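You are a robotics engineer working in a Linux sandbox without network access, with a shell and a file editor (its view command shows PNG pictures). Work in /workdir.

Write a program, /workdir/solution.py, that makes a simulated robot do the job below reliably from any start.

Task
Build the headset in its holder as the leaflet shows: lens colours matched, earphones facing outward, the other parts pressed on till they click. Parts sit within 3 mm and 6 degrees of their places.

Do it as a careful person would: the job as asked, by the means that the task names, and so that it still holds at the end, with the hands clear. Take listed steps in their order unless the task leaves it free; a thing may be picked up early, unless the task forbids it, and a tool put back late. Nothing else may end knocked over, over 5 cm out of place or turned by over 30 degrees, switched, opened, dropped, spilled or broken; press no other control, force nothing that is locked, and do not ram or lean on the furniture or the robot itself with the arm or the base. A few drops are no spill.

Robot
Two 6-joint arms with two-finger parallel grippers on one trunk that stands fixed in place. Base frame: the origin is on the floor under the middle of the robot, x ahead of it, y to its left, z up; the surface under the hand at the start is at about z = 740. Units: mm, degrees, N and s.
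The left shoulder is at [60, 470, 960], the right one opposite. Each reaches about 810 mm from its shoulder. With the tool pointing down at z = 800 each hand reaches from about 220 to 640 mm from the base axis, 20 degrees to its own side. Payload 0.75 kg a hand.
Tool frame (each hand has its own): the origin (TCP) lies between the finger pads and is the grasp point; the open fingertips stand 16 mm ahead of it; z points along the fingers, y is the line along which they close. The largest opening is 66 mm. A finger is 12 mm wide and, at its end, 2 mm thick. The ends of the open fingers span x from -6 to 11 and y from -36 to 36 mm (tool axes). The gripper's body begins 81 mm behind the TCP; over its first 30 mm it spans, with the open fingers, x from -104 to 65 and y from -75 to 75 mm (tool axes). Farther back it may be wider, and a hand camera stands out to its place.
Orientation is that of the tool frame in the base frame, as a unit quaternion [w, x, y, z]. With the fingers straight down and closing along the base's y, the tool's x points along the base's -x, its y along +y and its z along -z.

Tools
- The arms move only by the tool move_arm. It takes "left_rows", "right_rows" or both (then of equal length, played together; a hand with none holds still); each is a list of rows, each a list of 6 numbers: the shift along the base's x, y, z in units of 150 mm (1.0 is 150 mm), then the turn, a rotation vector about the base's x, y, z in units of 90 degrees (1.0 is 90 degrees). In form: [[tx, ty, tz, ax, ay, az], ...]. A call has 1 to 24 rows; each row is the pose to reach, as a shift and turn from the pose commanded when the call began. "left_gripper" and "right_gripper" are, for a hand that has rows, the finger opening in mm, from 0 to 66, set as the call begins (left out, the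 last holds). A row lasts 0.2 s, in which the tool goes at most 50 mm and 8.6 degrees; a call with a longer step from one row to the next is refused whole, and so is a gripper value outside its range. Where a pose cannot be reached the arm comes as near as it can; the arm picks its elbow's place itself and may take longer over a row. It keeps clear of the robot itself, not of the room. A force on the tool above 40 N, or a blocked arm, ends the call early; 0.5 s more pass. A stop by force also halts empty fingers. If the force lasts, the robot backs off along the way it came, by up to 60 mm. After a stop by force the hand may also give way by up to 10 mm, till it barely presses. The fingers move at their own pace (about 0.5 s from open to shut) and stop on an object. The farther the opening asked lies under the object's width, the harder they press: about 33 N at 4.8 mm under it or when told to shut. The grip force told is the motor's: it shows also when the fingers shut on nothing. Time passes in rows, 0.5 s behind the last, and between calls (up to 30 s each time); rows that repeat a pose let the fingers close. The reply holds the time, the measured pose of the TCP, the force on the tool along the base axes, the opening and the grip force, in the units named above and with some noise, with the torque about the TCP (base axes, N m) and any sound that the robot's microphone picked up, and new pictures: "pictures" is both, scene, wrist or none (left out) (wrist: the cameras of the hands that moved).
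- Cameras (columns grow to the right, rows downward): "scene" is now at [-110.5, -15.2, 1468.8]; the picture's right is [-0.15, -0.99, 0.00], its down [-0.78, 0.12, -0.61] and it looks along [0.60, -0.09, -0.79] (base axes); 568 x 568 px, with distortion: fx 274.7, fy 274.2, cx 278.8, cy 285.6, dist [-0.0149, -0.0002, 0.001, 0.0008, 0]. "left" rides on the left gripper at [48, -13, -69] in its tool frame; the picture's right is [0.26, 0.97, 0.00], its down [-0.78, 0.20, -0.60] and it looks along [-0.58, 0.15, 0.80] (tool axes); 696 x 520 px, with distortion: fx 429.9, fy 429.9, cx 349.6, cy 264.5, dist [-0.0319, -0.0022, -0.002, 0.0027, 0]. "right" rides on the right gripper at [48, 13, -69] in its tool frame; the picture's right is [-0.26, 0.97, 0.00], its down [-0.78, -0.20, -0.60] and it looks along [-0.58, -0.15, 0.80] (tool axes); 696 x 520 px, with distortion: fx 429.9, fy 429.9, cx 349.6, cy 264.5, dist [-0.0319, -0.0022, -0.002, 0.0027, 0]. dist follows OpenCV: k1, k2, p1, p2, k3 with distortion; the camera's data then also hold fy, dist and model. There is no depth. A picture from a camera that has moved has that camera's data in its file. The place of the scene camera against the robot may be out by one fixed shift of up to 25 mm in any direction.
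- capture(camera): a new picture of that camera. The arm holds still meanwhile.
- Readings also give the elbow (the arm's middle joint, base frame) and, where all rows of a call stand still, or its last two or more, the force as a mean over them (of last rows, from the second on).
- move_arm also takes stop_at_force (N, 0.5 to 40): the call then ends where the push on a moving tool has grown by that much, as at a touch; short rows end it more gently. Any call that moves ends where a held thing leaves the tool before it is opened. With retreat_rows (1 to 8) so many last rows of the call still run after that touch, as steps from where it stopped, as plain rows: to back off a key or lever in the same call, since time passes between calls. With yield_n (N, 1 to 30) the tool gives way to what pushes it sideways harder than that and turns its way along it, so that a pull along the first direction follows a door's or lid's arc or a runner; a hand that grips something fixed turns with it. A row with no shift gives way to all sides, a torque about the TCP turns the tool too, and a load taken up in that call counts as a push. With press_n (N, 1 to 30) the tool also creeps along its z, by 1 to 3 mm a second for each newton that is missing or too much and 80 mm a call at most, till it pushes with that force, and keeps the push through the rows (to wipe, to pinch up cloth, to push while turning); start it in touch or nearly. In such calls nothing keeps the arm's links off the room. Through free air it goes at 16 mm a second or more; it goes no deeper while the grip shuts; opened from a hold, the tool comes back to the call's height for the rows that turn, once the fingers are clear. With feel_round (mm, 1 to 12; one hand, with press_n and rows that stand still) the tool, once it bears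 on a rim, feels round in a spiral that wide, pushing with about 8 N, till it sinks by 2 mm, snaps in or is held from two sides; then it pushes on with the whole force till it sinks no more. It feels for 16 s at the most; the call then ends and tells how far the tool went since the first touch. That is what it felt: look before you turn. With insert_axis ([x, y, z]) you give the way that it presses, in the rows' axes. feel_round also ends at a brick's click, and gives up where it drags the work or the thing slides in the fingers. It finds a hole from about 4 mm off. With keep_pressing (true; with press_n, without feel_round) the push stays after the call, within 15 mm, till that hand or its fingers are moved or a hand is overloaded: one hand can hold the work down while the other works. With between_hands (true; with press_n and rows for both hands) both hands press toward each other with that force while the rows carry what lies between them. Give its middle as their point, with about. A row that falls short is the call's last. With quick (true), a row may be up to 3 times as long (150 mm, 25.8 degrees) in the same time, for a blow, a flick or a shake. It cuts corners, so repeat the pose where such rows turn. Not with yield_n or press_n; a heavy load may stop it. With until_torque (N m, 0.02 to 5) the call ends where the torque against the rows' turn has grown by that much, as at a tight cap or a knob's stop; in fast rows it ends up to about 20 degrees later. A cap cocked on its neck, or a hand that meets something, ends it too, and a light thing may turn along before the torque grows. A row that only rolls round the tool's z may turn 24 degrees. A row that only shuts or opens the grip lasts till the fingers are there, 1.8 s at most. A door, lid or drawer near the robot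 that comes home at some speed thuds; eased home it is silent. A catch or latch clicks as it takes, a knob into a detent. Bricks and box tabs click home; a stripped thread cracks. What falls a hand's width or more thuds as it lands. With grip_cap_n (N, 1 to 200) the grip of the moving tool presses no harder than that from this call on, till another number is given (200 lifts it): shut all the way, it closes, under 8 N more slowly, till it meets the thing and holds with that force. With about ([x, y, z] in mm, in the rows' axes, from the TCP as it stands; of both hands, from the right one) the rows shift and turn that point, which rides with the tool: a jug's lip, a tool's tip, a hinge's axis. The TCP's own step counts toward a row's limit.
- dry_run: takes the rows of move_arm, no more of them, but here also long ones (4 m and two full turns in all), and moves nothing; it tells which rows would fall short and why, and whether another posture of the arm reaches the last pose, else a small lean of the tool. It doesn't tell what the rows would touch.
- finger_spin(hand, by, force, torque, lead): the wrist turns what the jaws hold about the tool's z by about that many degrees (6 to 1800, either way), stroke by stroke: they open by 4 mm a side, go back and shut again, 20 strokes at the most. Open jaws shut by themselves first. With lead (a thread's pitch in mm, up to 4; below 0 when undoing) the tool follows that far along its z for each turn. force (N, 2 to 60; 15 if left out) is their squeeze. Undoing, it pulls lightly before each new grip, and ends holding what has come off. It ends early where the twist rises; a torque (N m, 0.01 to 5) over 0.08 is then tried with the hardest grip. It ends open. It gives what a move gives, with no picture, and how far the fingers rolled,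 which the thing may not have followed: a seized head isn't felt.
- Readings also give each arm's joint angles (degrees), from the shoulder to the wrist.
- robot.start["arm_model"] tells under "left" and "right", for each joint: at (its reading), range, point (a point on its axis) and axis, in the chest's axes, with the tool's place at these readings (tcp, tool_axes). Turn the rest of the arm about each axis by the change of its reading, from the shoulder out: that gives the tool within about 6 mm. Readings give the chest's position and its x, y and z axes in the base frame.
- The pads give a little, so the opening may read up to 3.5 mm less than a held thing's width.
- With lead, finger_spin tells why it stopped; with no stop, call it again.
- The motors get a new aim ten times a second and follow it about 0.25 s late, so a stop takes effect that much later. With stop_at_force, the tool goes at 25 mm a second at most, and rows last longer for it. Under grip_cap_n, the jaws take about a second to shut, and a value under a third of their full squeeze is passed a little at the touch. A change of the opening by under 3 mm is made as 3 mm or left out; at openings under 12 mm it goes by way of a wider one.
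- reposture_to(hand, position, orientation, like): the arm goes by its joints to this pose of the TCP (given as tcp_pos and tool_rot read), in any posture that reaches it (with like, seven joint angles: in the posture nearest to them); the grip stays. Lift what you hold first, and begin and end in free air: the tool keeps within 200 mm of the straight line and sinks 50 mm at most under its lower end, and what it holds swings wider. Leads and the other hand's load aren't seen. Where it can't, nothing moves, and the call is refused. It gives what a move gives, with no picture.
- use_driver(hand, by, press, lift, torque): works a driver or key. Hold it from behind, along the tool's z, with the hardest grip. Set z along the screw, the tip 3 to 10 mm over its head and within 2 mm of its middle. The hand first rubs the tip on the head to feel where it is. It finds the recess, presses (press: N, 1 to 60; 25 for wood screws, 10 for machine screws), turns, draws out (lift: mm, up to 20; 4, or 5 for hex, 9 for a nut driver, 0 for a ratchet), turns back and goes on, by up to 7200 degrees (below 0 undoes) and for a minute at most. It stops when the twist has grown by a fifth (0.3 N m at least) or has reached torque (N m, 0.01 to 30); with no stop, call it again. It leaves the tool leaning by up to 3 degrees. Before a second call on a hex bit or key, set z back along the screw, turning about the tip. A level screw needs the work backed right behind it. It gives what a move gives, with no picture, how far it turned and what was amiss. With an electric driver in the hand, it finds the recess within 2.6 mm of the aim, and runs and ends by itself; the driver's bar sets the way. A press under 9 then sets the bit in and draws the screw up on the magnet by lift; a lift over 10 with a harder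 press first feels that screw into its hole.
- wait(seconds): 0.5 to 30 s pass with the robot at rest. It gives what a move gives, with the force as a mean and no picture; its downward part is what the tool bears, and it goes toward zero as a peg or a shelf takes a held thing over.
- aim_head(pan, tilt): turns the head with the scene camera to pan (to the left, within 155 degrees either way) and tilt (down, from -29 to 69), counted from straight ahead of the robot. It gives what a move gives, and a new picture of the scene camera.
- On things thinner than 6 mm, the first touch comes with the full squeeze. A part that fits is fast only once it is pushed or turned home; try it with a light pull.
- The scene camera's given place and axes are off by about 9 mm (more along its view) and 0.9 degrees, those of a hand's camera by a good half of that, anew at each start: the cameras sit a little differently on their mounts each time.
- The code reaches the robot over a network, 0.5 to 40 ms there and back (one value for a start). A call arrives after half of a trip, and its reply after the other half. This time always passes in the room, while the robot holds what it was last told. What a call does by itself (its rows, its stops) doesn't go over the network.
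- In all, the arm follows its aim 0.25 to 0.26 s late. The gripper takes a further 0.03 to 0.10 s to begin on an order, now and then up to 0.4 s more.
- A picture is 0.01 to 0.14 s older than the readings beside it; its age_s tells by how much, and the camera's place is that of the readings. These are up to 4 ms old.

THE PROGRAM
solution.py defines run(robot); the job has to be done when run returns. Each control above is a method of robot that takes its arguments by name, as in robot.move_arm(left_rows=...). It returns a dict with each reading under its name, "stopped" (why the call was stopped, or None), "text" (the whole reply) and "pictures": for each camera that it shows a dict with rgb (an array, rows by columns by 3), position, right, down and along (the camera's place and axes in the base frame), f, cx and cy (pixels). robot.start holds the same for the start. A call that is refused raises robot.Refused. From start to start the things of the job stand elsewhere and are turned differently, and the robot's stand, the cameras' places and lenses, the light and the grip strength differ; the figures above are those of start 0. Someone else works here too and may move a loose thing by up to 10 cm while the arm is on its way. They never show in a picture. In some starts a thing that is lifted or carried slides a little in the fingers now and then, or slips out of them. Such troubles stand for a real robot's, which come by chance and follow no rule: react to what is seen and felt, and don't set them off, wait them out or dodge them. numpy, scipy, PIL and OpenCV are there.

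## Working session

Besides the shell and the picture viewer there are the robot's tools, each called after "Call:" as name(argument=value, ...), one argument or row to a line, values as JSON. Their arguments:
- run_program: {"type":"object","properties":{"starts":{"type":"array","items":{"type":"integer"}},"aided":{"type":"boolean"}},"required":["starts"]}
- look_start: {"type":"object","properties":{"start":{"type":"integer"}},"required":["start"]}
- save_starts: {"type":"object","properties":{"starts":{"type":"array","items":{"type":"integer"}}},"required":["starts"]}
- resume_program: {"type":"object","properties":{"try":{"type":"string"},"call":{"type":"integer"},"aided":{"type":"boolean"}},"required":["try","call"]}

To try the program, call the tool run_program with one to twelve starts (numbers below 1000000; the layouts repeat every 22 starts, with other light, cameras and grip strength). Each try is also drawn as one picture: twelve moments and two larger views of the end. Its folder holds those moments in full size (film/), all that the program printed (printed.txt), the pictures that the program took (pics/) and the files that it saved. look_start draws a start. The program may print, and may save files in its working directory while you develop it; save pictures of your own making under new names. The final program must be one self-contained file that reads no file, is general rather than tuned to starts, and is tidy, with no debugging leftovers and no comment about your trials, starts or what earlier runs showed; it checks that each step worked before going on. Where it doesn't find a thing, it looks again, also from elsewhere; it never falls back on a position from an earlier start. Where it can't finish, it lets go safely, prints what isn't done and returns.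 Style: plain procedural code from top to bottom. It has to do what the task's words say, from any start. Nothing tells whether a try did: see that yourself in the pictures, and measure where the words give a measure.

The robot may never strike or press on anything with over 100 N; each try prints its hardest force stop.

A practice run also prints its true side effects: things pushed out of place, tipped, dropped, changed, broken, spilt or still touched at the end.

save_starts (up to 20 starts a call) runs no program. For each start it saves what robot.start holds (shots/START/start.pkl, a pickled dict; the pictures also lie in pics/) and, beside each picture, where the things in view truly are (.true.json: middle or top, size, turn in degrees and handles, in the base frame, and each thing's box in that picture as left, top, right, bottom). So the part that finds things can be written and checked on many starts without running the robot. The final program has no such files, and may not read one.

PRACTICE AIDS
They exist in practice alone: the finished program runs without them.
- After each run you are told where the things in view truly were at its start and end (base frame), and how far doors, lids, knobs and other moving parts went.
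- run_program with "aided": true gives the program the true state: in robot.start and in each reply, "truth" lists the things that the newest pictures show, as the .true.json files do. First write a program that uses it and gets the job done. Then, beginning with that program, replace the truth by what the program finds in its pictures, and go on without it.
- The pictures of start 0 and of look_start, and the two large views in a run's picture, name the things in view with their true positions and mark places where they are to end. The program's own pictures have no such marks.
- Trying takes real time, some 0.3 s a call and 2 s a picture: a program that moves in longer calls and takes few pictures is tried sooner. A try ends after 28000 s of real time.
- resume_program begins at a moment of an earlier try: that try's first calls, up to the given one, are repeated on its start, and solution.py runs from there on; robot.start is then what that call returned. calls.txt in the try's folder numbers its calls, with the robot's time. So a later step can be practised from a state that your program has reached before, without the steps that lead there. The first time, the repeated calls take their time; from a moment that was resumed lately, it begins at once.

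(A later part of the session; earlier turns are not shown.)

```bash
cd /workdir; cat src/7move.py src/80survey.py src/81take.py
```

```text
# ---------------------------------------------------------------- moving and looking

FRICTION = np.array([0.3, 0.6, 0.35, 0.2, 0.15, 0.4])
SOFTNESS = np.array([0.65, 0.2, 0.2, 1.3, 0.75, 1.3])
LEARNING = np.array([0.4, 0.5, 0.4, 0.25, 0.25, 0.25])
JOINT_RANGES = np.array([(-173, -102, 17, -173, 4, -173), (173, 69.5, 176, 173, 125, 173)])
PARKED = np.array([-5, -15, 100, 0, 90, 0.0])
HEARD = {"clicks": 0, "pops": 0}


class Trouble(Exception):
    """A step went wrong, in a way after which another try makes sense."""


def listen(reply):
    """Counts the parts that have clicked home and not popped out again."""
    sounds = reply.get("heard") or ""
    HEARD["pops"] += sounds.count("pop")
    HEARD["clicks"] += sounds.count("snap") - sounds.count("pop")
    return reply


def clicked(name):
    return name in CLICKING[:max(HEARD["clicks"], 0)]


def take_in(reply):
    """Notes the readings of a reply. A held cushion is squashed as a whole, as much as its wall between the fingers."""
    listen(reply)
    for hand in HANDS:
        q = told_angles(reply, hand)
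        travel = norm(between(read_pose(hand, q), read_pose(hand, ARM[hand]["q"])) * [1, 1, 1, 3, 3, 3])
        ARM[hand].update(q=q, width=reply[f"{hand}_gripper_width"], force=np.array(reply[f"{hand}_ft_force"]))
        if travel > 0.5:
            moved_by(hand, travel)
        if held_by(hand) == "face cushion":
            held, squash = BELIEF["pose"]["face cushion"], np.diag([1, np.clip((ARM[hand]["width"] + 1) / 12, 0.6, 1), 1, 1])
            MODELS["face cushion"] = cushion_model(inv(held) @ squash @ held)
    return reply


def play(robot, hand, commands, width=None, **options):
    """Sends joint commands to an arm, one a row. After a stop, both arms are commanded to stay where they are.
    A push that falls short goes on, so it is no reason to break off."""
    for sent in range(0, len(commands), 24):
        aims = [read_pose(hand, np.clip(q, *JOINT_RANGES)) for q in commands[sent:sent + 24]]
        rows = [(between(ARM[hand]["aim"], aim) / [150, 150, 150, 90, 90, 90]).tolist() for aim in aims]
        grip = {} if width is None else {f"{hand}_gripper": float(width)}
        reply = take_in(robot.move_arm(**{f"{hand}_rows": rows}, **grip, **options))
        fell_short = "short by" in reply["text"] and not ARM[hand]["push"]
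        ARM[hand].update(aim=aims[-1], push=0.0)
        if reply["stopped"] or fell_short:
            for halted in HANDS if reply["stopped"] else [hand]:
                ARM[halted].update(aim=resting_aim(halted, ARM[halted]["q"]), push=0.0)
            raise Trouble(f"the {hand} arm stopped: {reply['stopped'] or 'out of reach'}")
    return reply


def commanded(hand):
    return angles_for(hand, pose(-SHOULDER[hand]) @ ARM[hand]["aim"])


def command_for(hand, q, heading):
    """The joint command that makes an arm come to rest at some angles, when its joints get there in certain directions."""
    return q - sag(hand, q) + ARM[hand]["bias"] + FRICTION * np.clip(heading / 0.12, -1, 1)


def steps_along(hand, stations, shift=46.0, angle=8.0):
    """Joint angles on straight lines between some stations, close enough for one row each."""
    steps = []
    for a, b in zip(stations, stations[1:]):
        fine = [read_pose(hand, q) for q in np.linspace(a, b, 9)]
        longest = max(max(norm(d[:3]) / shift, norm(d[3:]) / angle) for d in map(between, fine, fine[1:]))
        steps += list(np.linspace(a, b, 1 + int(np.ceil(8 * longest)))[1:])
    return steps


def detours(hand, q):
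    """Stations by which an arm may leave some joint angles: none, with a raised shoulder, with the tool lifted or drawn back."""
    raised = [[q - lift * np.eye(6)[1]] for lift in (10, 22, 40)]
    lifted = [nearest_reading(hand, pose(height * Z) @ tool_at(hand, q)) for height in (60, 130)]
    return [[], raised[0], raised[1], lifted[:1], raised[2], lifted, [nearest_reading(hand, backed_off(tool_at(hand, q), 45))]]


def free_way(hand, goal):
    """Stations on a way to some joint angles that leaves ever more room, the farther it is from its ends."""
    start, held = ARM[hand]["q"], held_by(hand)
    points = hand_points(round(ARM[hand]["width"]))
    if held:
        points = np.vstack([points, placed(BELIEF["pose"][held], skin(PARTS[held]["model"], 3))])
    solids, ways = obstacles(held) + arm_solids(other(hand)), []
    leaving, arriving = detours(hand, start), detours(hand, goal)
    for i, k in sorted(itertools.product(range(len(leaving)), repeat=2), key=sum):
        stations = [start, *leaving[i], *arriving[k][::-1], goal]
        T = np.array([tool_at(hand, q) for q in [start] + steps_along(hand, stations, 14, 5)])
        from_ends = norm(T[:, None, :3, 3] - T[[0, -1], :3, 3])
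        swept, margins = arm_points(hand, T, points), np.minimum(from_ends.min(1) / 4, 20)
        swept[..., 3] += margins[:, None]
        spare = clearance(swept, solids)
        spare -= np.minimum(spare[[0, -1]], 5)[from_ends.argmin(1)]
        ways.append((spare.min(), (spare + margins).min(), stations))
        if spare.min() >= -0.5:
            break
    _, gap, stations = max(ways, key=first)
    if gap < -8:
        raise Trouble(f"the {hand} arm has no free way")
    return stations


def travel(robot, hand, goal, width=None):
    """Brings an arm to some joint angles, over the things that are in the way. The fingers are set first, where they have room."""
    if width is not None and abs(width - ARM[hand]["width"]) > 2:
        gaps = clearance(placed(where(hand), hand_points(np.linspace(ARM[hand]["width"], width, 6))), obstacles())
        if gaps.min() < min(gaps[0] - 1, 4):
            park(robot, hand)
        grip(robot, hand, width)
    stations = free_way(hand, goal)
    ARM[hand]["bias"] *= np.exp(-norm(goal - stations[0]) / 60)
    commands = steps_along(hand, [commanded(hand)] + [command_for(hand, b, b - a) for a, b in zip(stations, stations[1:])])
    play(robot, hand, commands + commands[-1:] or [commanded(hand)])


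def glide(robot, hand, T, pace=15.0, width=None, free=True):
    """Moves a hand in a straight line; in free air, learns from how far it ends off."""
    start = where(hand)
    way = between(start, T)
    count = 1 + int(max(norm(way[:3]) / pace, norm(way[3:]) / 6))
    path = [nearest_reading(hand, nudged(start, way * k / count)) for k in range(count + 1)]
    commands = [command_for(hand, b, (b - a) * count) for a, b in zip(path, path[1:])]
    reply = play(robot, hand, steps_along(hand, [commanded(hand)] + commands + commands[-1:]) + commands[-1:], width)
    if free:
        ARM[hand]["bias"] += LEARNING * np.clip(path[-1] - ARM[hand]["q"], -1, 1)
    return reply


def bear(robot, hand, tools, forces, point):
    """Leads a hand through some poses, one a row, while a point that rides with it pushes with some forces."""
    path, commands = [nearest_reading(hand, tool) for tool in tools], []
    for before, q, force in zip([ARM[hand]["q"], *path], path, forces):
        slopes = joint_slopes(hand, q, apply(links(hand, q)[6], point))
        sinking = np.linalg.solve(slopes, np.r_[0, 0, -1, 0, 0, 0])
        commands.append(command_for(hand, q, 4 * (q - before) + sinking) + SOFTNESS * np.degrees(slopes[:3].T @ force) / 1000)
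    play(robot, hand, steps_along(hand, [commanded(hand)] + commands) + commands[-1:])
    ARM[hand]["push"] = -forces[-1][2]


def settle(robot, hand, T, tolerance, tries=4):
    """Glides to a pose, and tries again until the fingertips are near enough."""
    for _ in range(tries):
        glide(robot, hand, T)
        if norm(apply(where(hand), PAD) - apply(T, PAD)) < tolerance:
            break


def parked(hand):
    return norm(ARM[hand]["q"] - PARKED) < 5


def park(robot, hand):
    """Brings an arm out of the way. If it comes to rest far off even there, in free air, its command was not as believed."""
    if not parked(hand):
        travel(robot, hand, PARKED)
    if not parked(hand):
        ARM[hand]["aim"] = resting_aim(hand, ARM[hand]["q"])


def grip(robot, hand, width, **options):
    return play(robot, hand, [commanded(hand)], width, **options)


def snap(robot, hand):
    return prepare(listen(robot.capture(camera=hand))["pictures"][hand])


def in_sight():
    return [name for name in known() if name != "leaflet"]


def look(robot, hand):
    """Takes a picture with a hand's camera and takes in what it shows; gives the view and how well each thing in it fits.
    Counts how often a thing hasn't shown where it should since it last did."""
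    view = snap(robot, hand)
    fits = observe(view, hand + " camera", in_sight())
    for name, fit in fits.items():
        MISSED[name] = 0 if fit > 0.5 else MISSED[name] + (fit < 0.2)
    return view, fits


def turn_to(robot, hand, point, distance, slant, unlike=()):
    """Moves a hand so that its camera sees a point between the open fingers; tells whether it could."""
    T = viewpoint(hand, np.array(point, float), distance, slant, unlike)
    if T is not None:
        travel(robot, hand, nearest_reading(hand, T), 66)
    return T is not None
# ---------------------------------------------------------------- getting to know the place


def find_body(robot):
    """Finds the body, its holder, the strap arms in their stand and the leaflet in a picture from the head."""
    camera = "scene camera"
    for pan, tilt in ((0, 45), (-15, 38), (15, 52)):
        view = prepare(take_in(robot.aim_head(pan=pan, tilt=tilt))["pictures"]["scene"])
        believe(camera, None, view["told"], [15, 15, 15, 1, 1, 1])
        survey_picture(view, camera)
        score, T = max(identify(view, camera, "body", [np.eye(4)]), key=first, default=(0, None))
        if score > 0.4:
            lay("body", camera, T)
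            believe("holder", "body", np.eye(4), [0.7, 0.7, 0.3, 0.2, 0.2, 0.4])
            for name, x in SLOTS.items():
                believe(name, "holder", pose([x, -178, 4]), [0.3, 0.3, 0.2, 1, 1.5, 1.5])
            observe(view, camera, ["body", "holder"])
            find_leaflet(view, camera)
            return
    raise Trouble("the headset's body isn't to be seen")


def fingers_fit(robot, hand, enough):
    """Learns how a hand's camera sits from pictures of the fingers at three openings, if all of them fit well enough.
    One picture alone may fit a wrong pose, so each in turn is tried as the first."""
    views, tried = [], []
    for width in (20, 44, 66):
        grip(robot, hand, width)
        views.append((ARM[hand]["width"], snap(robot, hand)))
    before = copy.deepcopy(BELIEF)
    for k in (1, 2, 0):
        fits = []
        for width, view in views[k:] + views[:k]:
            ARM[hand]["width"] = width
            fits.append(observe(view, hand + " camera", [hand]).get(hand, 0))
        tried.append((sum(fits), min(fits), copy.deepcopy(BELIEF)))
        BELIEF.update(copy.deepcopy(before))
    _, worst, belief = max(tried, key=first)
    if worst >= enough:
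        BELIEF.update(belief)
    return worst >= enough


def calibrate(robot, hand):
    """Learns how a hand's camera sits from pictures of the fingers, and the arm's errors from pictures of the body."""
    side, used = 1 - 2 * HANDS.index(hand), []
    for x, y, enough in ((330, 150, 0.5), (380, 250, 0.5), (300, 60, 0)):
        if turn_to(robot, hand, [x, where("body")[1, 3] + side * y, TABLE], 330, 10) and fingers_fit(robot, hand, enough):
            break
    for distance, slant in ((330, 30), (230, 20), (230, 50)):
        if turn_to(robot, hand, where("body")[:3, 3] + 40 * Z, distance, slant, used):
            spot_parts(look(robot, hand)[0], hand + " camera", PARTS)
            used.append(where(hand + " camera")[:3, 2])


def sweep(robot, hand, names, slant, any_way_up=False):
    """Looks over a hand's side of the table for the parts that are missing."""
    side = 1 - 2 * HANDS.index(hand)
    for x, y in ((340, 90), (340, 320), (600, 320), (620, 90)):
        if not set(names) <= set(known()) and turn_to(robot, hand, [x, where("body")[1, 3] - 60 + side * y, TABLE], 340, slant):
            spot_parts(look(robot, hand)[0], hand + " camera", names, any_way_up)


def survey(robot):
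    for hand in HANDS:
        raised = ARM[hand]["q"] - [0, 12, 0, 0, 0, 0]
        play(robot, hand, steps_along(hand, [commanded(hand), raised, PARKED]))
    find_body(robot)
    for hand in HANDS:
        calibrate(robot, hand)
        sweep(robot, hand, PARTS, 25)
        park(robot, hand)
    for name in 2 * list(PARTS):
        with contextlib.suppress(Trouble):
            if name not in known() or MISSED[name] > 1:
                find_again(robot, name)
    BARE["planes"] = ConvexHull([where(name)[:2, 3] for name in known() if name != "leaflet"]).equations


def look_round(robot, name, place):
    """Looks at a place from several sides until a part has shown clearly from near by; tells whether it has."""
    for hand in sorted(HANDS, key=lambda hand: norm(place - SHOULDER[hand])):
        used = []
        park(robot, other(hand))
        for count, slant in enumerate((15, 40, 25, 35, 15)):
            near = count > 0 and name in known()
            place = middle(name, where(name)) if name in known() else place
            if count > 2 and not near or not turn_to(robot, hand, place, 200 if near else 280, slant, used[-2:]):
                continue
            used.append(where(hand + " camera")[:3, 2])
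            loose = name in loose_parts()
            if name in known():
                doubt(name, [3, 3, 0, 0, 0, 4 * (not alike_all_round(name, where(name)))] if loose else [1.5] * 3 + [2] * 3)
            view, fits = look(robot, hand)
            if near and fits.get(name, 0) > (0.5 if loose else FITS):
                return True
            if loose and fits.get(name, 1) < 0.5:
                forget(name)
            if name not in known():
                spot_parts(view, hand + " camera", [name], True)
    return False


def find_again(robot, name):
    """Looks for a part where it is believed to be, then round there, and then all over the table."""
    place = middle(name, where(name)) if name in known() else apply(where("body"), [120, 0, 10])
    if BELIEF["parent"].get(name) in HANDS:
        place[2] = TABLE
        forget(name)
    if look_round(robot, name, place):
        return
    for slant, hand in itertools.product((15, 45, 30), HANDS):
        forget(name)
        park(robot, other(hand))
        sweep(robot, hand, [name], slant, True)
        if name in known():
            place = middle(name, where(name))
            if look_round(robot, name, place):
                return
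            MISTAKEN[name].append(place)
    forget(name)
    raise Trouble(f"the {name} isn't to be seen")
# ---------------------------------------------------------------- taking and leaving parts

SLIP = np.array([0.6, 0.2, 0.6, 0.7, 2.0, 0.7])


def check_grip(robot, name, hand):
    """Looks how a held part sits in the fingers, allowing for a slip; tells how well it fits the picture."""
    if ARM[hand]["width"] < 2:
        raise Trouble(f"the {name} has slipped out of the fingers")
    view, before, tried = snap(robot, hand), copy.deepcopy(BELIEF), []
    for slip in (0.5, 4):
        BELIEF.update(copy.deepcopy(before))
        doubt(name, slip * SLIP, PAD)
        tried.append((observe(view, hand + " camera", in_sight()).get(name, 0), copy.deepcopy(BELIEF)))
        if tried[0][0] > 0.55:
            break
    fit, belief = tried[-1] if tried[-1][0] > max(1.3 * tried[0][0], FITS) else tried[0]
    BELIEF.update(belief)
    return fit


def see_in_place(robot, name, hand, enough):
    """Makes sure that a part still is where a hand is going; gives the view."""
    view, fits = look(robot, hand)
    if fits.get(name, 0) < enough:
        raise Trouble(f"the {name} isn't where it was")
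    return view


def take(robot, name, hand, index):
    """Takes a part in one of its grasps and lifts it."""
    grasp, width = PARTS[name]["grasps"][index], PARTS[name]["widths"][index]
    lift = max(40, PARTS[name]["depth"] + 15) if BELIEF["parent"][name] else 40
    TRIED.append((name, hand, index))
    park(robot, other(hand))
    travel(robot, hand, nearest_reading(hand, backed_off(where(name) @ grasp, HOVER)), min(width + OPEN_TO_TAKE, 66))
    doubt(name, [1, 1, 0, 0, 0, 0])
    view = see_in_place(robot, name, hand, 0.3)
    if name in loose_parts() and not alike_all_round(name, where(name)) and lies_turned_round(view, hand + " camera", name):
        raise Trouble(f"the {name} lies the other way round")
    glide(robot, hand, backed_off(where(name) @ grasp, 22))
    see_in_place(robot, name, hand, 0.2)
    glide(robot, hand, backed_off(where(name) @ grasp, 7))
    settle(robot, hand, where(name) @ grasp, 1.0)
    grip(robot, hand, 0)
    if abs(ARM[hand]["width"] - width + 1.5) > 3.5:
        raise Trouble(f"the fingers missed the {name}")
    off = between(pose(PAD), relative(name, hand)[0] @ grasp @ pose(PAD)) * [1, 0, 1, 0, 1, 0]
    believe(name, hand, nudged(pose(PAD), off) @ inv(grasp @ pose(PAD)), [0] * 6)
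    doubt(name, 1.5 * SLIP, PAD)
    glide(robot, hand, pose(lift * Z) @ where(hand), free=False)
    if check_grip(robot, name, hand) < 0.35:
        raise Trouble(f"the {name} doesn't sit right in the fingers")


def tool_for(name, parent, T, height=0.0):
    """The pose of the hand that holds a part, for the part to be some way above a pose in some frame."""
    return where(parent) @ pose(height * Z) @ T @ inv(BELIEF["pose"][name])


def let_go(robot, name, hand, parent):
    """Opens the fingers and draws the hand back."""
    grip(robot, hand, min(ARM[hand]["width"] + OPEN_TO_LEAVE + 2, 66))
    attach(name, parent, [0.7, 0.7, 0.7, 1.5, 1.5, 1.5])
    glide(robot, hand, backed_off(where(hand), HOVER), free=False)


def set_down(robot, name, hand, T):
    """Sets a held part on the table. A place where it doesn't come down isn't chosen again."""
    travel(robot, hand, nearest_reading(hand, tool_for(name, None, T, 35)))
    check_grip(robot, name, hand)
    BLOCKED.append(middle(name, T))
    settle(robot, hand, tool_for(name, None, T, 5), 1.5, 2)
    glide(robot, hand, tool_for(name, None, T, -1), 3, free=False)
    if middle(name, where(name))[2] > middle(name, T)[2] + 6:
        raise Trouble(f"something lies under the {name}")
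    BLOCKED.pop()
    let_go(robot, name, hand, None)
    lay(name, hand + " camera", pose([*where(name)[:2, 3] - T[:2, 3], 0]) @ T)
    if look(robot, hand)[1].get(name, 0) < FITS:
        find_again(robot, name)


def get_rid_of(robot, name, hand):
    """Sets a held part on the bare table in a way that the grip allows: at rest if it can, else as it hangs."""
    solids, best = obstacles(name), (np.inf, None)
    for rest, risk in PARTS[name]["rests"] + [(standing(MODELS[name], where(name)), np.inf)]:
        poses, crowded = free_poses(name, rest, solids)
        if len(poses):
            tools = poses @ inv(BELIEF["pose"][name])
            gaps = clearance(arm_points(hand, tools, hand_points(ARM[hand]["width"] + OPEN_TO_LEAVE)), solids, TABLE - 3)
            cost = min(risk, 10) + crowded + strain(hand, tools) + strain(hand, pose(35 * Z) @ tools) + np.where(gaps > 1.5, 1 - tools[:, 2, 2] ** 2, np.inf)
            best = min(best, (cost.min(), poses[cost.argmin()]), key=first)
    if best[1] is None:
        raise Trouble(f"there is no place to leave the {name}")
    set_down(robot, name, hand, best[1])
```

```bash
cd /workdir; cat src/90fit.py src/91rake.py src/92run.py
```

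```text
# ---------------------------------------------------------------- fitting a part
# The joints are too soft to aim a part into a socket with half a millimetre of play. So the part is leant, set on the rim
# beside its place, slid along until its low side is caught, and only then set straight and pressed home.

ASIDE = 2.5
GENTLE = {"arm": (4, 1.5), "earphone": (4, 2), "band": (5, 2), "dial": (5, 2)}
FIRMEST = 33.0
CAUGHT, PRESSED = set(), set()


def leant(name, way):
    """The lean (rotation vector, degrees) with which a part is slid in some direction, and how much that raises it."""
    mouth = PARTS[name]["mouth"]
    if PARTS[name]["round"]:
        slope, raised = way * np.clip(2.0 / mouth, -0.19, 0.19), 0.0
    else:
        slope = np.sign(way) * np.clip(1.3 / mouth, -0.11, 0.11) * [1, name != "head band"]
        raised = np.ptp(np.abs(slope * mouth))
    return np.degrees([-slope[1], slope[0], 0]), raised


def off_place(T, shift, lean):
    return nudged(T, np.r_[shift, lean])


def ways_to_slide(name, hand, T):
    """Level directions in which to slide a part into its place, the best first."""
    outward = (where("body") @ T)[:2, 3] - SHOULDER[hand][:2]
    outward /= norm(outward)
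    if PARTS[name]["round"]:
        ways = np.array([apply(turn("z", a), [*outward, 0])[:2] for a in (0, 180, 40, -40, 140, -140)])
    else:
        ways = np.array([(1, 1), (1, -1), (-1, 1), (-1, -1)], float)
    tools = np.array([tool_for(name, "body", off_place(T, [*(-ASIDE * way), PARTS[name]["depth"]], leant(name, way)[0])) for way in ways])
    gaps = clearance(arm_points(hand, tools, hand_points(ARM[hand]["width"])), obstacles(name))
    along = ways @ outward / norm(ways)
    return ways[np.argsort(strain(hand, tools) + (np.maximum(4 - gaps, 0) / 2) ** 2 + 2 * (1 - np.abs(along)) - 0.2 * along)]


def off_by(name, T):
    return between(T, relative(name, "body")[0])


def own_place(name):
    """The pose on the body in which a part is to end, in the turn that is nearest to its present one."""
    turns = len(PARTS[name]["twins"])
    return min((PARTS[name]["goal"] @ turn("z", 360 * k / turns) for k in range(turns)), key=lambda T: norm(off_by(name, T)[3:]))


def seated(name, T):
    """Whether a part has gone into a place, if perhaps not yet home. One that has been pressed in vain has not."""
    off, leeway = off_by(name, T), 8 if BELIEF["parent"][name] in HANDS else 3.5
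    near = norm(off[:2]) < leeway and off[2] < (7 if PARTS[name]["depth"] > 10 else 3.8) and norm(off[3:]) < 15
    return clicked(name) or near and name not in PRESSED


def catch(robot, name, hand, T, way, aside):
    """Sets a held part on the rim of its place, slides it in and sets it straight."""
    depth, (lean, raised), (down, across) = PARTS[name]["depth"], leant(name, way), GENTLE.get(name.split()[-1], (6, 4))
    start = np.r_[-aside * way, depth + raised]
    glide(robot, hand, tool_for(name, "body", off_place(T, start + 7 * Z, lean)))
    look(robot, hand)
    settle(robot, hand, tool_for(name, "body", off_place(T, start + 3 * Z, lean)), 1.5, 2)
    sunk, loaded, slid, straight = (np.interp(range(1, 24), span, [0, 1]) for span in ((0, 4), (4, 9), (9, 16), (16, 23)))
    tools = [tool_for(name, "body", off_place(T, np.r_[way * (s * (aside + 1) - aside), start[2] + 3 - 3.5 * d - r * raised], lean * (1 - r)))
             for d, s, r in zip(sunk, slid, straight)]
    forces = [np.r_[across * s * way / norm(way), -down * n - 2 * r] for n, s, r in zip(loaded, slid, straight)]
    for phase in (slice(0, 9), slice(9, 16), slice(16, 23)):
        bear(robot, hand, tools[phase], forces[phase], BELIEF["pose"][name][:3, 3])
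    check_grip(robot, name, hand)


def sink(robot, hand, tool, point, drop, force, rock=0.0):
    """Leads a hand down toward a pose, while a point that rides with it rocks a little and pushes on a part with some force.
    The arm learns from how far to the side it ends."""
    pivot, count = pose(apply(tool, point)), 6 + int(abs(drop) / 5)
    height = apply(where(hand), point)[2] - pivot[2, 3]
    tools = [off_place(pivot, (height - drop * t) * Z, rock * np.sin(np.pi * t) * np.r_[np.cos(7 * t), np.sin(7 * t), 0]) @ inv(pivot) @ tool
             for t in np.linspace(0, 1, count + 1)[1:]]
    bear(robot, hand, tools, -np.outer(np.interp(range(count), [-1, 3], [ARM[hand]["push"], force]), Z), point)
    aside = (apply(tool, PAD) - apply(where(hand), PAD)) * [1, 1, 0]
    aside *= np.clip(norm(aside) - 1, 0, 2) / (norm(aside) + 1e-6)
    ARM[hand]["bias"] += np.linalg.solve(joint_slopes(hand, ARM[hand]["q"]), np.r_[aside, 0, 0, 0])


def lower(robot, name, hand, T, drop, force):
    rock = min(1.0, 25 / np.abs(PARTS[name]["mouth"]).max())
    sink(robot, hand, tool_for(name, "body", T), BELIEF["pose"][name][:3, 3], drop, force, rock)


def ease_off(robot, hand, point):
    """Lets a push fade, without lifting or rocking what it bears on."""
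    bear(robot, hand, [where(hand)] * 6, -np.outer(np.linspace(ARM[hand]["push"], 6, 7)[1:], Z), point)


def press_held(robot, name, hand, T):
    """Presses a held part ever harder until it clicks, as long as it goes in at all and the fingers don't slide down on it."""
    for force in (12, 18, 24, 29, 34, 38):
        height = off_by(name, T)[2]
        if clicked(name) or norm(ARM[hand]["force"]) > FIRMEST or height < -4 or force > 15 and height > PARTS[name]["depth"] - 1:
            break
        lower(robot, name, hand, T, 1, force)
    ease_off(robot, hand, BELIEF["pose"][name][:3, 3])


def fingertip(tool):
    """The lowest point of the shut fingers' end, in the tool's frame."""
    return np.array([4.5, 0, 15.4]) + np.multiply.outer(np.clip(-tool[..., 2, 0] / 0.03, -5, 5), X)


def poking(hand, point):
    """The cost of the easiest tool pose in which a hand, leaning to its own side, has its fingertips on a point; and that pose."""
    tools = pose(point) @ VIEWS
    tools[:, :3, 3] -= np.einsum("nij,nj->ni", tools[:, :3, :3], fingertip(tools))
    cost = np.maximum(strain(hand, tools), strain(hand, pose(25 * Z) @ tools)) + (np.degrees(np.arccos(-tools[:, 2, 2])) / 40) ** 2
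    cost += 6 * np.maximum(0.35 + np.sign(SHOULDER[hand][1]) * tools[:, 1, 2], 0)
    order = np.argsort(cost)[:300]
    points = arm_points(hand, pose(6 * Z) @ tools[order], hand_points(0))
    gap = np.minimum(clearance(points, obstacles()), clearance(points + [0, 0, 0, 25], arm_solids(other(hand))))
    cost = cost[order] + np.where(gap > 2, np.maximum(5 - gap, 0), np.inf)
    return cost.min(), tools[order[cost.argmin()]]


def press_with_fingertips(robot, name):
    """Presses a part that sits in its place until there is a click: with one hand, or a wide one with both, one at either end."""
    clicks = HEARD["clicks"]
    points = sorted(apply(where(name), PARTS[name]["press"]), key=lambda point: -point[1])
    hands, tools = HANDS if len(points) > 1 else [min(HANDS, key=lambda hand: poking(hand, points[0])[0])], {}
    park(robot, other(hands[0]))
    for hand, point in zip(hands, points):
        cost, tool = poking(hand, point)
        if not np.isfinite(cost):
            continue
        tools[hand] = inv(where(name)) @ tool
        travel(robot, hand, nearest_reading(hand, pose(25 * Z) @ tool), 0)
        look(robot, hand)
        settle(robot, hand, pose(4 * Z) @ where(name) @ tools[hand], 1.5, 3)
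        sink(robot, hand, where(name) @ tools[hand], fingertip(tool), 4, 5)
    PRESSED.add(name)
    for force, hand in itertools.product((10, 15, 20, 25, 30, 34, 38, 42, 46), tools):
        if HEARD["clicks"] <= clicks and norm(ARM[hand]["force"]) < FIRMEST:
            sink(robot, hand, where(name) @ tools[hand], fingertip(where(hand)), 1, force)
    for hand in tools:
        ease_off(robot, hand, fingertip(where(hand)))
    for hand in tools:
        glide(robot, hand, pose(30 * Z) @ where(hand), free=False)


def look_from_beside(robot, name, hand):
    """Has the other hand's camera see from two sides how a held part hangs."""
    watcher, used = other(hand), [where(hand + " camera")[:3, 2]]
    doubt(name, 1.5 * SLIP, PAD)
    for _ in range(2):
        if turn_to(robot, watcher, where(name)[:3, 3], 240, 60, used):
            look(robot, watcher)
            used.append(where(watcher + " camera")[:3, 2])
    park(robot, watcher)


def insert(robot, name, hand, T):
    """Brings a held part into a place on the body or in the stand, with a light push. Any further try begins with a look from beside."""
    depth = PARTS[name]["depth"]
    travel(robot, hand, nearest_reading(hand, tool_for(name, "body", T, depth + 25)))
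    check_grip(robot, name, hand)
    for way, aside in zip(ways_to_slide(name, hand, T)[[0, 1, 0, 2]], (ASIDE, ASIDE + 0.5, ASIDE + 1.5, ASIDE + 1)):
        if not np.isfinite(strain(hand, tool_for(name, "body", T, depth))):
            break
        if name in CAUGHT:
            look_from_beside(robot, name, hand)
        CAUGHT.add(name)
        catch(robot, name, hand, T, way, aside)
        lower(robot, name, hand, T, max(off_by(name, T)[2] - depth + 2, 2), 7)
        if depth > 10 and off_by(name, T)[2] < depth - 2:
            lower(robot, name, hand, T, off_by(name, T)[2] - 3, 4)
        if T[2, 3] > 40 and name in CLICKING and norm(apply(inv(BELIEF["pose"][name]), PAD)[:2]) < 30:
            press_held(robot, name, hand, T)
        else:
            lower(robot, name, hand, T, 2, 6)
        check_grip(robot, name, hand)
        if seated(name, T):
            return
        glide(robot, hand, tool_for(name, "body", T, depth + 12), free=False)
        check_grip(robot, name, hand)
    raise Trouble(f"the {name} doesn't go in")


def leave_in_place(robot, name, hand):
    """Lets go of a part that has gone into its place, and looks whether it stays there."""
    T = own_place(name)
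    let_go(robot, name, hand, "body")
    believe(name, "body", T, [0.4, 0.4, 0.7, 0.7, 0.7, 0.7])
    if look(robot, hand)[1].get(name, 0) < FITS and not clicked(name):
        find_again(robot, name)


def put_back(robot, name, hand):
    """Puts a held strap arm back into its slot in the stand."""
    slot = pose([SLOTS[name], -178, 4])
    insert(robot, name, hand, slot)
    CAUGHT.discard(name)
    let_go(robot, name, hand, "holder")
    believe(name, "holder", slot, [0.3, 0.3, 0.2, 1.5, 4, 1.5])
    if look(robot, hand)[1].get(name, 0) < FITS:
        find_again(robot, name)
# ---------------------------------------------------------------- parts that no hand can get at


def hardship(name, T, solids):
    return min(room(hand, name, T, solids).min() for hand in HANDS)


def sticks_for(height):
    """Poses of a strap arm that pushes along x at something so high: upright, or leant for more reach; each with its cost."""
    sticks = []
    for sideways, forward, twin in itertools.product((0, -30, 30), (0, -15, 15), (0, 180)):
        stick = standing(STRAP, turn("y", forward) @ turn("x", sideways) @ turn("z", twin))
        points = placed(stick, skin(STRAP, 0))
        pushing = points[points[:, 2] < height, 1]
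        sticks.append((abs(forward) / 30 + abs(sideways) / 10, pose(-(pushing.min() + pushing.max()) / 2 * Y) @ stick))
    return sticks


def best_stroke(name):
    """The easiest way to push a part over the table with a strap arm until a hand can take it.
    Gives its cost, the strap arm, the hand, the grasp's index, the strap arm's first pose and the push."""
    T, later, cleared, best = where(name), obstacles_by_then(name), obstacles_by_then(name, *loose_parts()), (np.inf,)
    straps = [strap for strap in known() if strap in SLOTS and strap != name and BELIEF["parent"][strap] in ("holder", None)]
    takes = {(strap, hand): 2 * room(hand, strap, where(strap), obstacles(strap)) for strap in straps for hand in HANDS}
    points, centre = placed(T, skin(MODELS[name], 0)), middle(name, T) * [1, 1, 0]
    sticks = sticks_for(points[:, 2].max() - TABLE - 4)
    for heading in (turn("z", angle) for angle in range(0, 360, 10)):
        way = heading[:3, 0]
        behind = centre + way * (((points[:, :3] - centre) @ way).min() - 11) + (TABLE + 4) * Z
        for length in range(25, 150, 12):
            if clearance((points + np.r_[length * way, 0])[None], obstacles(name), 0) < 1 or not on_table(centre + length * way, 90):
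                break
            there = hardship(name, pose(length * way) @ T, cleared) + length / 60
            if there < min(best[0], 8):
                there = min(there + 4, hardship(name, pose(length * way) @ T, later) + length / 60)
            for (strap, hand), (leaning, stick) in itertools.product(takes, sticks) if there < 12 else ():
                start, push = pose(behind) @ heading @ stick, (length + 8) * way
                ends, cost = np.array([start, pose(push) @ start]), there + leaning + takes[strap, hand]
                if cost.min() < best[0] and clearance(placed(ends, skin(STRAP, 0)), obstacles(strap, name), 0).min() > 4:
                    for end in ends:
                        cost += room(hand, strap, end, obstacles(strap), 30, 0) if cost.min() < best[0] else 0
                    best = min(best, (cost.min(), strap, hand, cost.argmin(), start, push), key=first)
    return best


def rake(robot, name):
    """Pushes a part to where a hand can take it, with a strap arm for a stick.
    If the left hand can't reach the stand, a strap arm is laid out for it."""
    cost, *stroke = best_stroke(name)
    if not np.isfinite(cost) and BELIEF["parent"].get("left strap arm") == "holder" and set_aside(robot, "left strap arm"):
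        cost, *stroke = best_stroke(name)
    if not np.isfinite(cost):
        raise Trouble(f"no hand can get at the {name}")
    strap, hand, index, start, push = stroke
    give_back = put_back if BELIEF["parent"][strap] else get_rid_of
    take(robot, strap, hand, index)
    travel(robot, hand, nearest_reading(hand, tool_for(strap, None, start, 35)))
    check_grip(robot, strap, hand)
    settle(robot, hand, tool_for(strap, None, start, 8), 2, 2)
    settle(robot, hand, tool_for(strap, None, start), 1.5, 2)
    for share in np.linspace(0, 1, 2 + int(norm(push) / 30))[1:]:
        glide(robot, hand, tool_for(strap, None, pose(share * push) @ start), 5)
    believe(name, None, pose(push * (1 - 8 / norm(push))) @ where(name), [5, 5, 0.2, 0.3, 0.3, 10])
    glide(robot, hand, tool_for(strap, None, pose(push * (1 - 6 / norm(push))) @ start, 40), free=False)
    give_back(robot, strap, hand)
    find_again(robot, name)


def make_room(robot, name):
    """Makes a part easier to take: sets aside a loose part that is in the way, or else rakes it out."""
    hard = hardship(name, where(name), obstacles(name))
    for near in sorted(loose_parts(), key=lambda near: norm(where(near)[:3, 3] - where(name)[:3, 3]))[1:5]:
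        if hardship(name, where(name), obstacles(name, near)) < min(6, hard - 1) and set_aside(robot, near):
            return
    rake(robot, name)


def set_aside(robot, name):
    """Moves a part to a free place from which it is easily built in; tells whether it could."""
    cost, hand, index, _, T = next_move(name, True)
    if np.isfinite(cost):
        take(robot, name, hand, index)
        set_down(robot, name, hand, T)
    return np.isfinite(cost)
# ---------------------------------------------------------------- the job


def free_hands(robot):
    """Brings both hands into free air with nothing in them, an empty one first."""
    for hand in sorted(HANDS, key=lambda hand: bool(held_by(hand))):
        name = held_by(hand)
        grip(robot, hand, None)
        if name and ARM[hand]["width"] > 2 and seated(name, own_place(name)):
            leave_in_place(robot, name, hand)
        elif name and ARM[hand]["width"] > 2:
            glide(robot, hand, pose((PARTS[name]["depth"] + 15) * Z) @ where(hand), free=False)
            park(robot, other(hand))
            with contextlib.suppress(Trouble):
                if name in SLOTS:
                    put_back(robot, name, hand)
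            if held_by(hand):
                get_rid_of(robot, name, hand)
        elif not parked(hand):
            grip(robot, hand, min(ARM[hand]["width"] + 12, 66))
            glide(robot, hand, backed_off(where(hand), 45), free=False)
            if name:
                find_again(robot, name)


def keep_within_reach(robot, name):
    """Moves a part at the outset, if the growing headset would screen it or make it hard to get at when its turn comes."""
    now, later = (hardship(name, where(name), solids) for solids in (obstacles(name), obstacles_by_then(name)))
    late = PARTS[name]["goal"][2, 3] > 90
    if (late and behind_body(middle(name, where(name)), 0) or later > now + 3) and set_aside(robot, name):
        return
    if not np.isfinite(later) or late and not np.isfinite(next_move(name)[0]):
        make_room(robot, name)


def press_home(robot, name):
    """Presses a part that hasn't clicked yet and, if something has popped out, the parts before it too."""
    so_far = CLICKING[:CLICKING.index(name) + 1]
    for pressed in so_far[::-1] if HEARD["pops"] else [name]:
        if not clicked(name):
            press_with_fingertips(robot, pressed)
    if not clicked(name):
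        raise Trouble(f"the {name} doesn't click")
    HEARD["pops"] = 0


def build_in(robot, name):
    """Brings a part from wherever it lies to its place, and presses it home."""
    for moves in itertools.count():
        if seated(name, own_place(name)):
            break
        if moves == 6:
            raise Trouble(f"the {name} hasn't come to its place")
        cost, hand, index, parent, T = next_move(name)
        if not np.isfinite(cost):
            make_room(robot, name)
            continue
        take(robot, name, hand, index)
        PRESSED.discard(name)
        if parent:
            insert(robot, name, hand, T)
            leave_in_place(robot, name, hand)
        else:
            set_down(robot, name, hand, T)
        TRIED.clear()
    if name in CLICKING:
        press_home(robot, name)


def look_over(robot):
    """Looks the built headset over from both sides; gives the parts that are seen to sit askew.
    Barrels and strap arms are largely hidden by then, and are judged by the parts that they carry."""
    for name in PARTS:
        doubt(name, [1.5] * 3 + [2] * 3)
    for hand in HANDS:
        park(robot, other(hand))
        for height, slant in ((70, 30), (150, 55)):
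            if turn_to(robot, hand, where("body")[:3, 3] + height * Z, 260, slant):
                look(robot, hand)
    offs = {name: off_by(name, own_place(name)) for name in PARTS if not name.endswith(("barrel", "arm"))}
    return [name for name, off in offs.items() if norm(off[:3]) > 3.5 or norm(off[3:]) > 7]


def persist(robot, step, name, tries):
    """Does a step with a part, once all parts that seem to have been moved are found again.
    After a trouble, finds the part anew and tries again; gives the last trouble if it fails."""
    trouble = None
    for _ in range(tries):
        try:
            if trouble or any(map(held_by, HANDS)):
                free_hands(robot)
            if name not in known() or trouble and not clicked(name):
                find_again(robot, name)
            for stray in loose_parts():
                if MISSED[stray] > 1:
                    find_again(robot, stray)
            step(robot, name)
            return None
        except (Trouble, robot.Refused) as error:
            trouble = error
    return trouble


def run(robot):
    begin_belief(robot.start)
    left_to_do = list(PARTS)
    try:
        survey(robot)
        for name in loose_parts():
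            persist(robot, keep_within_reach, name, 3)
        for name in PARTS:
            trouble = persist(robot, build_in, name, 6)
            if trouble:
                raise trouble
            left_to_do.remove(name)
        for name in look_over(robot):
            print(f"Not done: the {name} seems to sit askew.")
    except (Trouble, robot.Refused) as trouble:
        print(f"Not done: {', '.join(left_to_do) or 'the last look'} ({trouble}).")
    try:
        if left_to_do:
            free_hands(robot)
        for hand in HANDS:
            park(robot, hand)
    except (Trouble, robot.Refused) as trouble:
        print(f"The hands aren't clear: {trouble}.")
```

```bash
cd /workdir; rm -rf src_v11; cp -r src src_v11; awk 'length>140 {print FILENAME": "FNR": "length": "$0}' src/*.py; cat ed.py; cat dbg.py; cat t_syn.py
```

```text
src/1core.py: 198: 141:         good = (seen[:, 2] > 15) & (pixels > 8).all(1) & (pixels < view["size"] - 9).all(1) & (norm(step) * seen[:, 2] > 0.03 * view["f"][0])
src/2models.py: 39: 149:     return shape(*[(BLACK, apply(squash, slab(a, b, 0, 24.8, x, y))) for a, b, x, y in walls], *[((62, 61, 62), apply(squash, pad)) for pad in pads])
src/2models.py: 50: 187:                  (WHITE, rounded(39, 22.5, 4, (3.9, 58), (2, 58.5), (0.5, 60), (0, 62), (0, 73.8), (0.5, 75.8), (2, 77.3), (3.9, 77.8))), (GREY, drum((4.9, 77.8), (4.9, 85.8), sides=12)))
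src/2models.py: 54: 142:     wedge = np.array([(x, y, 15.4) for x in (-0.46, 9.53) for y in (-0.34, 0.93)] + [(x, y, -38.8) for x in (-19.6, 20.6) for y in (4.8, 24)])
src/2models.py: 56: 152:     return wedge, np.array([(x, 1.13 - 0.0954 * z + y, z) for x, z in knuckle + [(-15.8, -28), (-24, -50), (-18, -70), (8.3, -70)] for y in (0, 18.65)])
src/2models.py: 64: 143: STRAP = shape(((170, 168, 165), rounded(2.95, 11.9, 1.4, (0, 0), (0, 126.5), (0.4, 127.5), (1.3, 127.9))), (GREY, slab(5.8, 14.85, 46, 48.85)))
src/2models.py: 143: 142:     parts["strap dial"] = part(DIAL, pose([0, 0, 238]), 24, round_grasps(34, (6.5, 0), (8.5, 0.2)), 8, (-5, -5), [(upright, 2)], [(0, 0, 14)])
src/5find.py: 28: 144:     view["free"] = 1.0 - cv2.dilate(cv2.resize(taken, tuple(view["size"]), interpolation=cv2.INTER_NEAREST), np.ones((7, 7))).astype(np.float32)
src/5find.py: 76: 151:     score = 2 * cv2.matchTemplate(field, drawn, cv2.TM_CCORR) / (cv2.matchTemplate((field ** 2).sum(2), window, cv2.TM_CCORR) + (drawn ** 2).sum() + 1)
src/5find.py: 154: 147:         enough = (0.68 - 0.08 * any_way_up if name in SMALL else 0.42) + 0.05 * sum(norm(middle(name, T) - place) < 20 for place in MISTAKEN[name])
src/81take.py: 92: 157:             cost = min(risk, 10) + crowded + strain(hand, tools) + strain(hand, pose(35 * Z) @ tools) + np.where(gaps > 1.5, 1 - tools[:, 2, 2] ** 2, np.inf)
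src/90fit.py: 65: 142:     tools = [tool_for(name, "body", off_place(T, np.r_[way * (s * (aside + 1) - aside), start[2] + 3 - 3.5 * d - r * raised], lean * (1 - r)))
src/90fit.py: 78: 141:     tools = [off_place(pivot, (height - drop * t) * Z, rock * np.sin(np.pi * t) * np.r_[np.cos(7 * t), np.sin(7 * t), 0]) @ inv(pivot) @ tool
def sub(f,a,b,n=1):
    f='/workdir/src/'+f if not f.startswith('/') else f
    s=open(f).read(); assert s.count(a)>=1,(f,a); assert n==0 or s.count(a)==1,('many',f,a); open(f,'w').write(s.replace(a,b))
# ---- development only
import pickle,time,os,traceback
np.set_printoptions(precision=2,suppress=True,linewidth=200)
LOG=[]; NOTE=[]
class Spy:
    def __init__(s,r): s.r=r; s.start=r.start; s.Refused=r.Refused; s.n=0; s.last=r.start; s.clock=r.start['clock']; s.keep('start',{},r.start)
    def keep(s,k,a,rep):
        LOG.append(('call',s.n,k,a,{x:(v if x!='pictures' else {c:{y:w for y,w in p.items() if y!='rgb'} for c,p in v.items()}) for x,v in rep.items()},{h:ARM[h].get('aim') for h in ARM}))
    def __getattr__(s,k):
        def f(**a):
            s.n+=1; rep=getattr(s.r,k)(**a); s.keep(k,a,rep); s.last=rep; s.clock=rep.get('clock',s.clock)
            if rep.get('heard') or rep.get('stopped'): note('  !',k,rep.get('heard',''),rep.get('stopped') or '')
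            return rep
        return f
SPY=[None]
def note(*a):
    NOTE.append(f"[{SPY[0].n} {SPY[0].clock:.0f}] "+' '.join(str(x) for x in a))
    if a[0]!='obs': open('notes.txt','w').write('\n'.join(NOTE)+'\n')
def small():
    B=copy.deepcopy(BELIEF); B['cov']=B['cov'].astype(np.float32); return B,copy.deepcopy(ARM)
_observe=observe
def observe(view,camera,names):
    st=small(); f=_observe(view,camera,names)
    LOG.append(('observe',SPY[0].n,camera,names,st,f)); note('obs',camera,{k[:14]:round(v,2) for k,v in f.items()}); return f
def finish():
    pickle.dump(LOG,open('log.pkl','wb')); open('notes.txt','w').write('\n'.join(NOTE)+'\n')
def wrap(fn):
    def run(robot):
        SPY[0]=Spy(robot)
        try: fn(SPY[0])
        except Exception: note(traceback.format_exc()); print(traceback.format_exc()[-600:])
        note('END',HEARD); finish()
    return run
def mark(tag): LOG.append(('mark',SPY[0].n,tag,small(),dict(BARE),copy.deepcopy((HEARD,{})))); note('MARK',tag)
def resume(robot):
    """load the mark whose call fits robot.start best"""
    import glob
    def sig(r):
        return np.r_[r['left_tcp_pos'],r['right_tcp_pos'],r['clock']*.02]
    best=None
    for run in open('/workdir/RUNS').read().split():
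        L=pickle.load(open(f'/workdir/runs/{run}/log.pkl','rb')); last=None
        for e in L:
            if e[0]=='call' and 'left_tcp_pos' in e[4]: last=e[4]
            if e[0]=='mark':
                d=norm(sig(last)-sig(robot.start))
                if best is None or d<=best[0]: best=(d,run,e)
    d,run,e=best; B,A=copy.deepcopy(e[3]); B['cov']=B['cov'].astype(float); BELIEF.update(B); ARM.update(A); [ARM[h].setdefault('push',0.0) for h in HANDS]; BARE.update(e[4])
    HEARD.update(e[5][0] if isinstance(e[5][0],dict) else {'clicks':len(e[5][0])})
    note('resumed',run,e[1],e[2],round(d,2)); return e[2]
def trz(name):
    ts=[t for t in (SPY[0].last.get('truth') or []) if t['name'] in name]
    if name in BELIEF['parent'] and len(ts)>1: c=middle(name,where(name)); ts=[min(ts,key=lambda t:norm(c-t['centre']))]
    return ' '.join(f"<{t['centre'][0]:.0f},{t['centre'][1]:.0f},{t['centre'][2]:.0f} y{t['yaw']:.0f} t{t['tilt']} f{t['foot_top_z'][0]:.0f}>" for t in ts)
CUR={}
def state(n):
    if n not in BELIEF['parent']: return 'unknown '+trz(n)
    o=off_by(n,CUR['T']).round(1) if CUR.get('name')==n and 'T' in CUR and BELIEF['parent'][n] else middle(n,where(n)).round(0)
    return f"{o} {trz(n)} {trz('headset body')}"
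def spy(fn,pre=None,post=None):
    def g(*a,**k):
        if pre: pre(*a,**k)
        r=fn(*a,**k)
        if post: post(r,*a,**k)
        return r
    return g
def _ins(robot,name,hand,T): CUR.update(name=name,T=T); note('INSERT',name,hand,'lean',int(np.degrees(np.arccos(-tool_for(name,'body',T)[2,2]))),reading_for(hand,tool_for(name,'body',T)).round())
insert=spy(insert,_ins)
bear=spy(bear,None,lambda r,robot,hand,tools,forces,point:note('  bear',hand[0],round(-forces[-1][2]),np.round(ARM[hand]['force']),state(held_by(hand) or CUR['poke'])))
catch=spy(catch,lambda robot,name,hand,T,way,aside:note(' catch',way.round(1)))
look_from_beside=spy(look_from_beside,None,lambda r,robot,name,hand:note(' BESIDE',state(name)))
get_rid_of=spy(get_rid_of,lambda robot,name,hand:(CUR.clear(),note('GET RID',name)))
check_grip=spy(check_grip,None,lambda r,robot,name,hand:note(' grip',round(r,2),ARM[hand]['width'],state(name)))
let_go=spy(let_go,None,lambda r,robot,name,hand,parent:note(' let go',state(name)))
def _take(robot,name,hand,i): CUR.clear(); note('TAKE',name,hand,i,'lean',int(np.degrees(np.arccos(-(where(name)@PARTS[name]['grasps'][i])[2,2]))))
take=spy(take,_take)
press_with_fingertips=spy(press_with_fingertips,lambda robot,name:(CUR.update(poke=name),note('POKE',name)))
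next_move=spy(next_move,None,lambda r,name,early=False:note('PLAN',name,round(float(r[0]),2),r[1],r[2],r[3],r[4][:3,3].round(0),'early'*early))
best_stroke=spy(best_stroke,None,lambda r,name:note('STROKE',name,r[:4],r[5:] ))
find_again=spy(find_again,lambda robot,name:(CUR.clear(),note('FIND',name,state(name))),lambda r,robot,name:note(' found',state(name),'tilt',int(np.degrees(np.arccos(min(1,where(name)[2,2]))))))
put_back=spy(put_back,lambda robot,name,hand:note('PUT BACK',name))
build_in=spy(build_in,lambda robot,name:mark('build '+name) if not(BELIEF['parent'][name]=='body' and (clicked(name) or 'ear' in name)) else 0)
def offs(): return ' '.join(f"{n.replace(' ','')[:9]}:{norm(o[:3]):.1f}/{norm(o[3:]):.1f}" for n in PARTS for o in [off_by(n,own_place(n))])
look_over=spy(look_over,None,lambda r,robot:note('OVER',offs()))
def _way(stations,hand,goal):
    held=held_by(hand); points=hand_points(round(ARM[hand]["width"]))
    if held: points=np.vstack([points,placed(BELIEF["pose"][held],skin(PARTS[held]["model"],3))])
    T=np.array([tool_at(hand,q) for q in stations[:1]+steps_along(hand,stations,14,5)]); g=clearance(arm_points(hand,T,points),obstacles(held)+arm_solids(other(hand)))
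    if g.min()<1 or len(stations)>3: note('WAY',hand,len(stations),g[[0,-1]].round(1),g.min().round(1),g.argmin(),len(g))
free_way=spy(free_way,None,_way)
class Trouble(Exception):
    def __init__(s,m): super().__init__(m); note('TROUBLE',m)
_begin,_survey,_keep=begin_belief,survey,keep_within_reach
def begin_belief(start):
    if start['clock']<=1: _begin(start)
def survey(robot):
    if robot.start['clock']>1:
        CUR['resumed']=RES[0]=resume(robot)
    else:
        _survey(robot); note('missing',[n for n in PARTS if n not in known()]); mark('surveyed')
RES=['surveyed']
def keep_within_reach(robot,name):
    if RES[0]=='surveyed': _keep(robot,name)
run=wrap(run)
from dv import *
import sys,collections,os
def real():
    if os.path.exists('real.pkl'): return pickle.load(open('real.pkl','rb'))
    R=collections.defaultdict(list)
    for s in range(22):
        world(s); b=where('body')[:3,3]; R['body'].append(b[:2])
        for n in loose_parts(): R[n].append(middle(n,where(n))[:2]-b[:2])
    pickle.dump(dict(R),open('real.pkl','wb')); return dict(R)
R=real(); D0=shot(0)[0]
def synth(seed):
    g=np.random.default_rng(seed); begin_belief(D0); lib.ROOMY=30
    for x in (TRIED,BLOCKED,CAUGHT,PRESSED): x.clear()
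    HEARD.update(clicks=0,pops=0)
    for h in HANDS: ARM[h]['q']=PARKED.copy()
    b=R['body'][g.integers(22)]
    believe('body',None,pose([*b,740]),[0]*6); believe('holder','body',np.eye(4),[0]*6)
    for n,x in SLOTS.items(): believe(n,'holder',pose([x,-178,4]),[0]*6)
    believe('leaflet',None,pose([b[0]+g.uniform(180,230),b[1]+g.uniform(-130,70),740])@turn('z',g.uniform(-15,15)),[0]*6)
    for n in ['head band','face cushion']+[n for n in PARTS if n not in SLOTS and n not in('head band','face cushion')]:
        for _ in range(999):
            m=n if n in('head band','face cushion') or 'barrel' in n or g.random()<.5 else g.choice(['nose guard','blue lens ring','orange lens ring','left earphone','right earphone','strap dial'])
            p=R[m][g.integers(len(R[m]))]+g.normal(0,18,2); T=turn('z',g.uniform(0,360))@rests(n)[0]
            T=pose(np.r_[b+p-middle(n,T)[:2],740])@T; P=placed(T,skin(MODELS[n],0))[None]
            if clearance(P,obstacles(),0)>8 and clearance(P,obstacles('holder','body'),0)>22 and (b+p)[0]>235 and in_work_area(middle(n,T)) and min(norm(b+p-SHOULDER[h][:2]) for h in HANDS)<float(os.environ.get('FAR',999)): break
        believe(n,None,T,[0]*6)
    lib.ROOMY=12.0
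    BARE['planes']=ConvexHull([where(n)[:2,3] for n in known() if n!='leaflet']).equations
EV=[]; WANT={}
class Rb:
    class Refused(Exception): pass
def _play(robot,hand,commands,width=None,**o):
    if width is not None: ARM[hand]['width']=width if width or not WANT.get(hand) else WANT.pop(hand)
def _travel(robot,hand,goal,width=None):
    if width is not None and abs(width-ARM[hand]['width'])>2:
        gaps=clearance(placed(where(hand),hand_points(np.linspace(ARM[hand]["width"],width,6))),obstacles())
        if gaps.min()<min(gaps[0]-1,4): lib.park(robot,hand)
        ARM[hand]['width']=width
    free_way(hand,goal); ARM[hand]['q']=np.array(goal,float)
def _glide(robot,hand,T,*a,**k): ARM[hand]['q']=nearest_reading(hand,T)
def _take(robot,name,hand,i):
    WANT[hand]=PARTS[name]['widths'][i]-1.5; take(robot,name,hand,i)
def _bear(robot,hand,tools,forces,point): _glide(robot,hand,tools[-1])
def _insert(robot,name,hand,T):
    _travel(robot,hand,nearest_reading(hand,tool_for(name,'body',T,PARTS[name]['depth']+25)))
    if not np.isfinite(strain(hand,tool_for(name,'body',T,PARTS[name]['depth']))): raise lib.Trouble(f'{name} out of reach in insert')
    _glide(robot,hand,tool_for(name,'body',T))
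def _home(robot,name):
    if name=='face cushion':
        for hand,p in zip(HANDS,sorted(apply(where(name),PARTS[name]['press']),key=lambda p:-p[1])):
            if not np.isfinite(poking(hand,p)[0]): EV.append('nopoke '+hand)
    HEARD['clicks']+=1
def _next(name,early=False):
    r=next_move(name,early)
    if r[0]>11 or early or 'arm' in name and not BELIEF['parent'][name]: EV.append(f"{'early ' if early else ''}{name}{(middle(name,where(name))-where('body')[:3,3])[:2].round().astype(int)} {r[0]:.0f}"+(f' {r[1]} to {(r[4][:2,3]-where("body")[:2,3]).round()}' if 'arm' in name else ''))
    return r
def _stroke(name):
    r=best_stroke(name); EV.append(f"RAKE {name}{(middle(name,where(name))-where('body')[:3,3])[:2].round().astype(int)} {r[0]:.0f}"+(f' lean {lean_of(-r[4])}' if len(r)>1 else '')); return r
class Tr(Exception):
    def __init__(s,m): super().__init__(m); EV.append('TROUBLE '+m)
def _find(robot,name):
    if BELIEF['parent'].get(name) in HANDS: attach(name,None,[0]*6)
lib.__dict__.update(play=_play,travel=_travel,glide=_glide,take=_take,bear=_bear,insert=_insert,press_home=_home,next_move=_next,best_stroke=_stroke,Trouble=Tr,find_again=_find,
    look=lambda r,h:(None,collections.defaultdict(lambda:1.0,dict.fromkeys(MODELS,1.0))),check_grip=lambda *a:1.0,lies_turned_round=lambda *a:False,
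    lay=lambda n,c,T:believe(n,None,T,[0]*6))
def sim():
    for n in loose_parts(): persist(Rb,keep_within_reach,n,3)
    for n in PARTS:
        if persist(Rb,build_in,n,2): return 'FAIL '+n
    return 'ok'
if __name__=='__main__':
    for seed in map(int,sys.argv[1:]):
        synth(seed); EV.clear(); t=time.time(); r=sim()
        print(seed,r,where('body')[:2,3].astype(int),f'{time.time()-t:.0f}s','|'.join(EV),flush=True)
```

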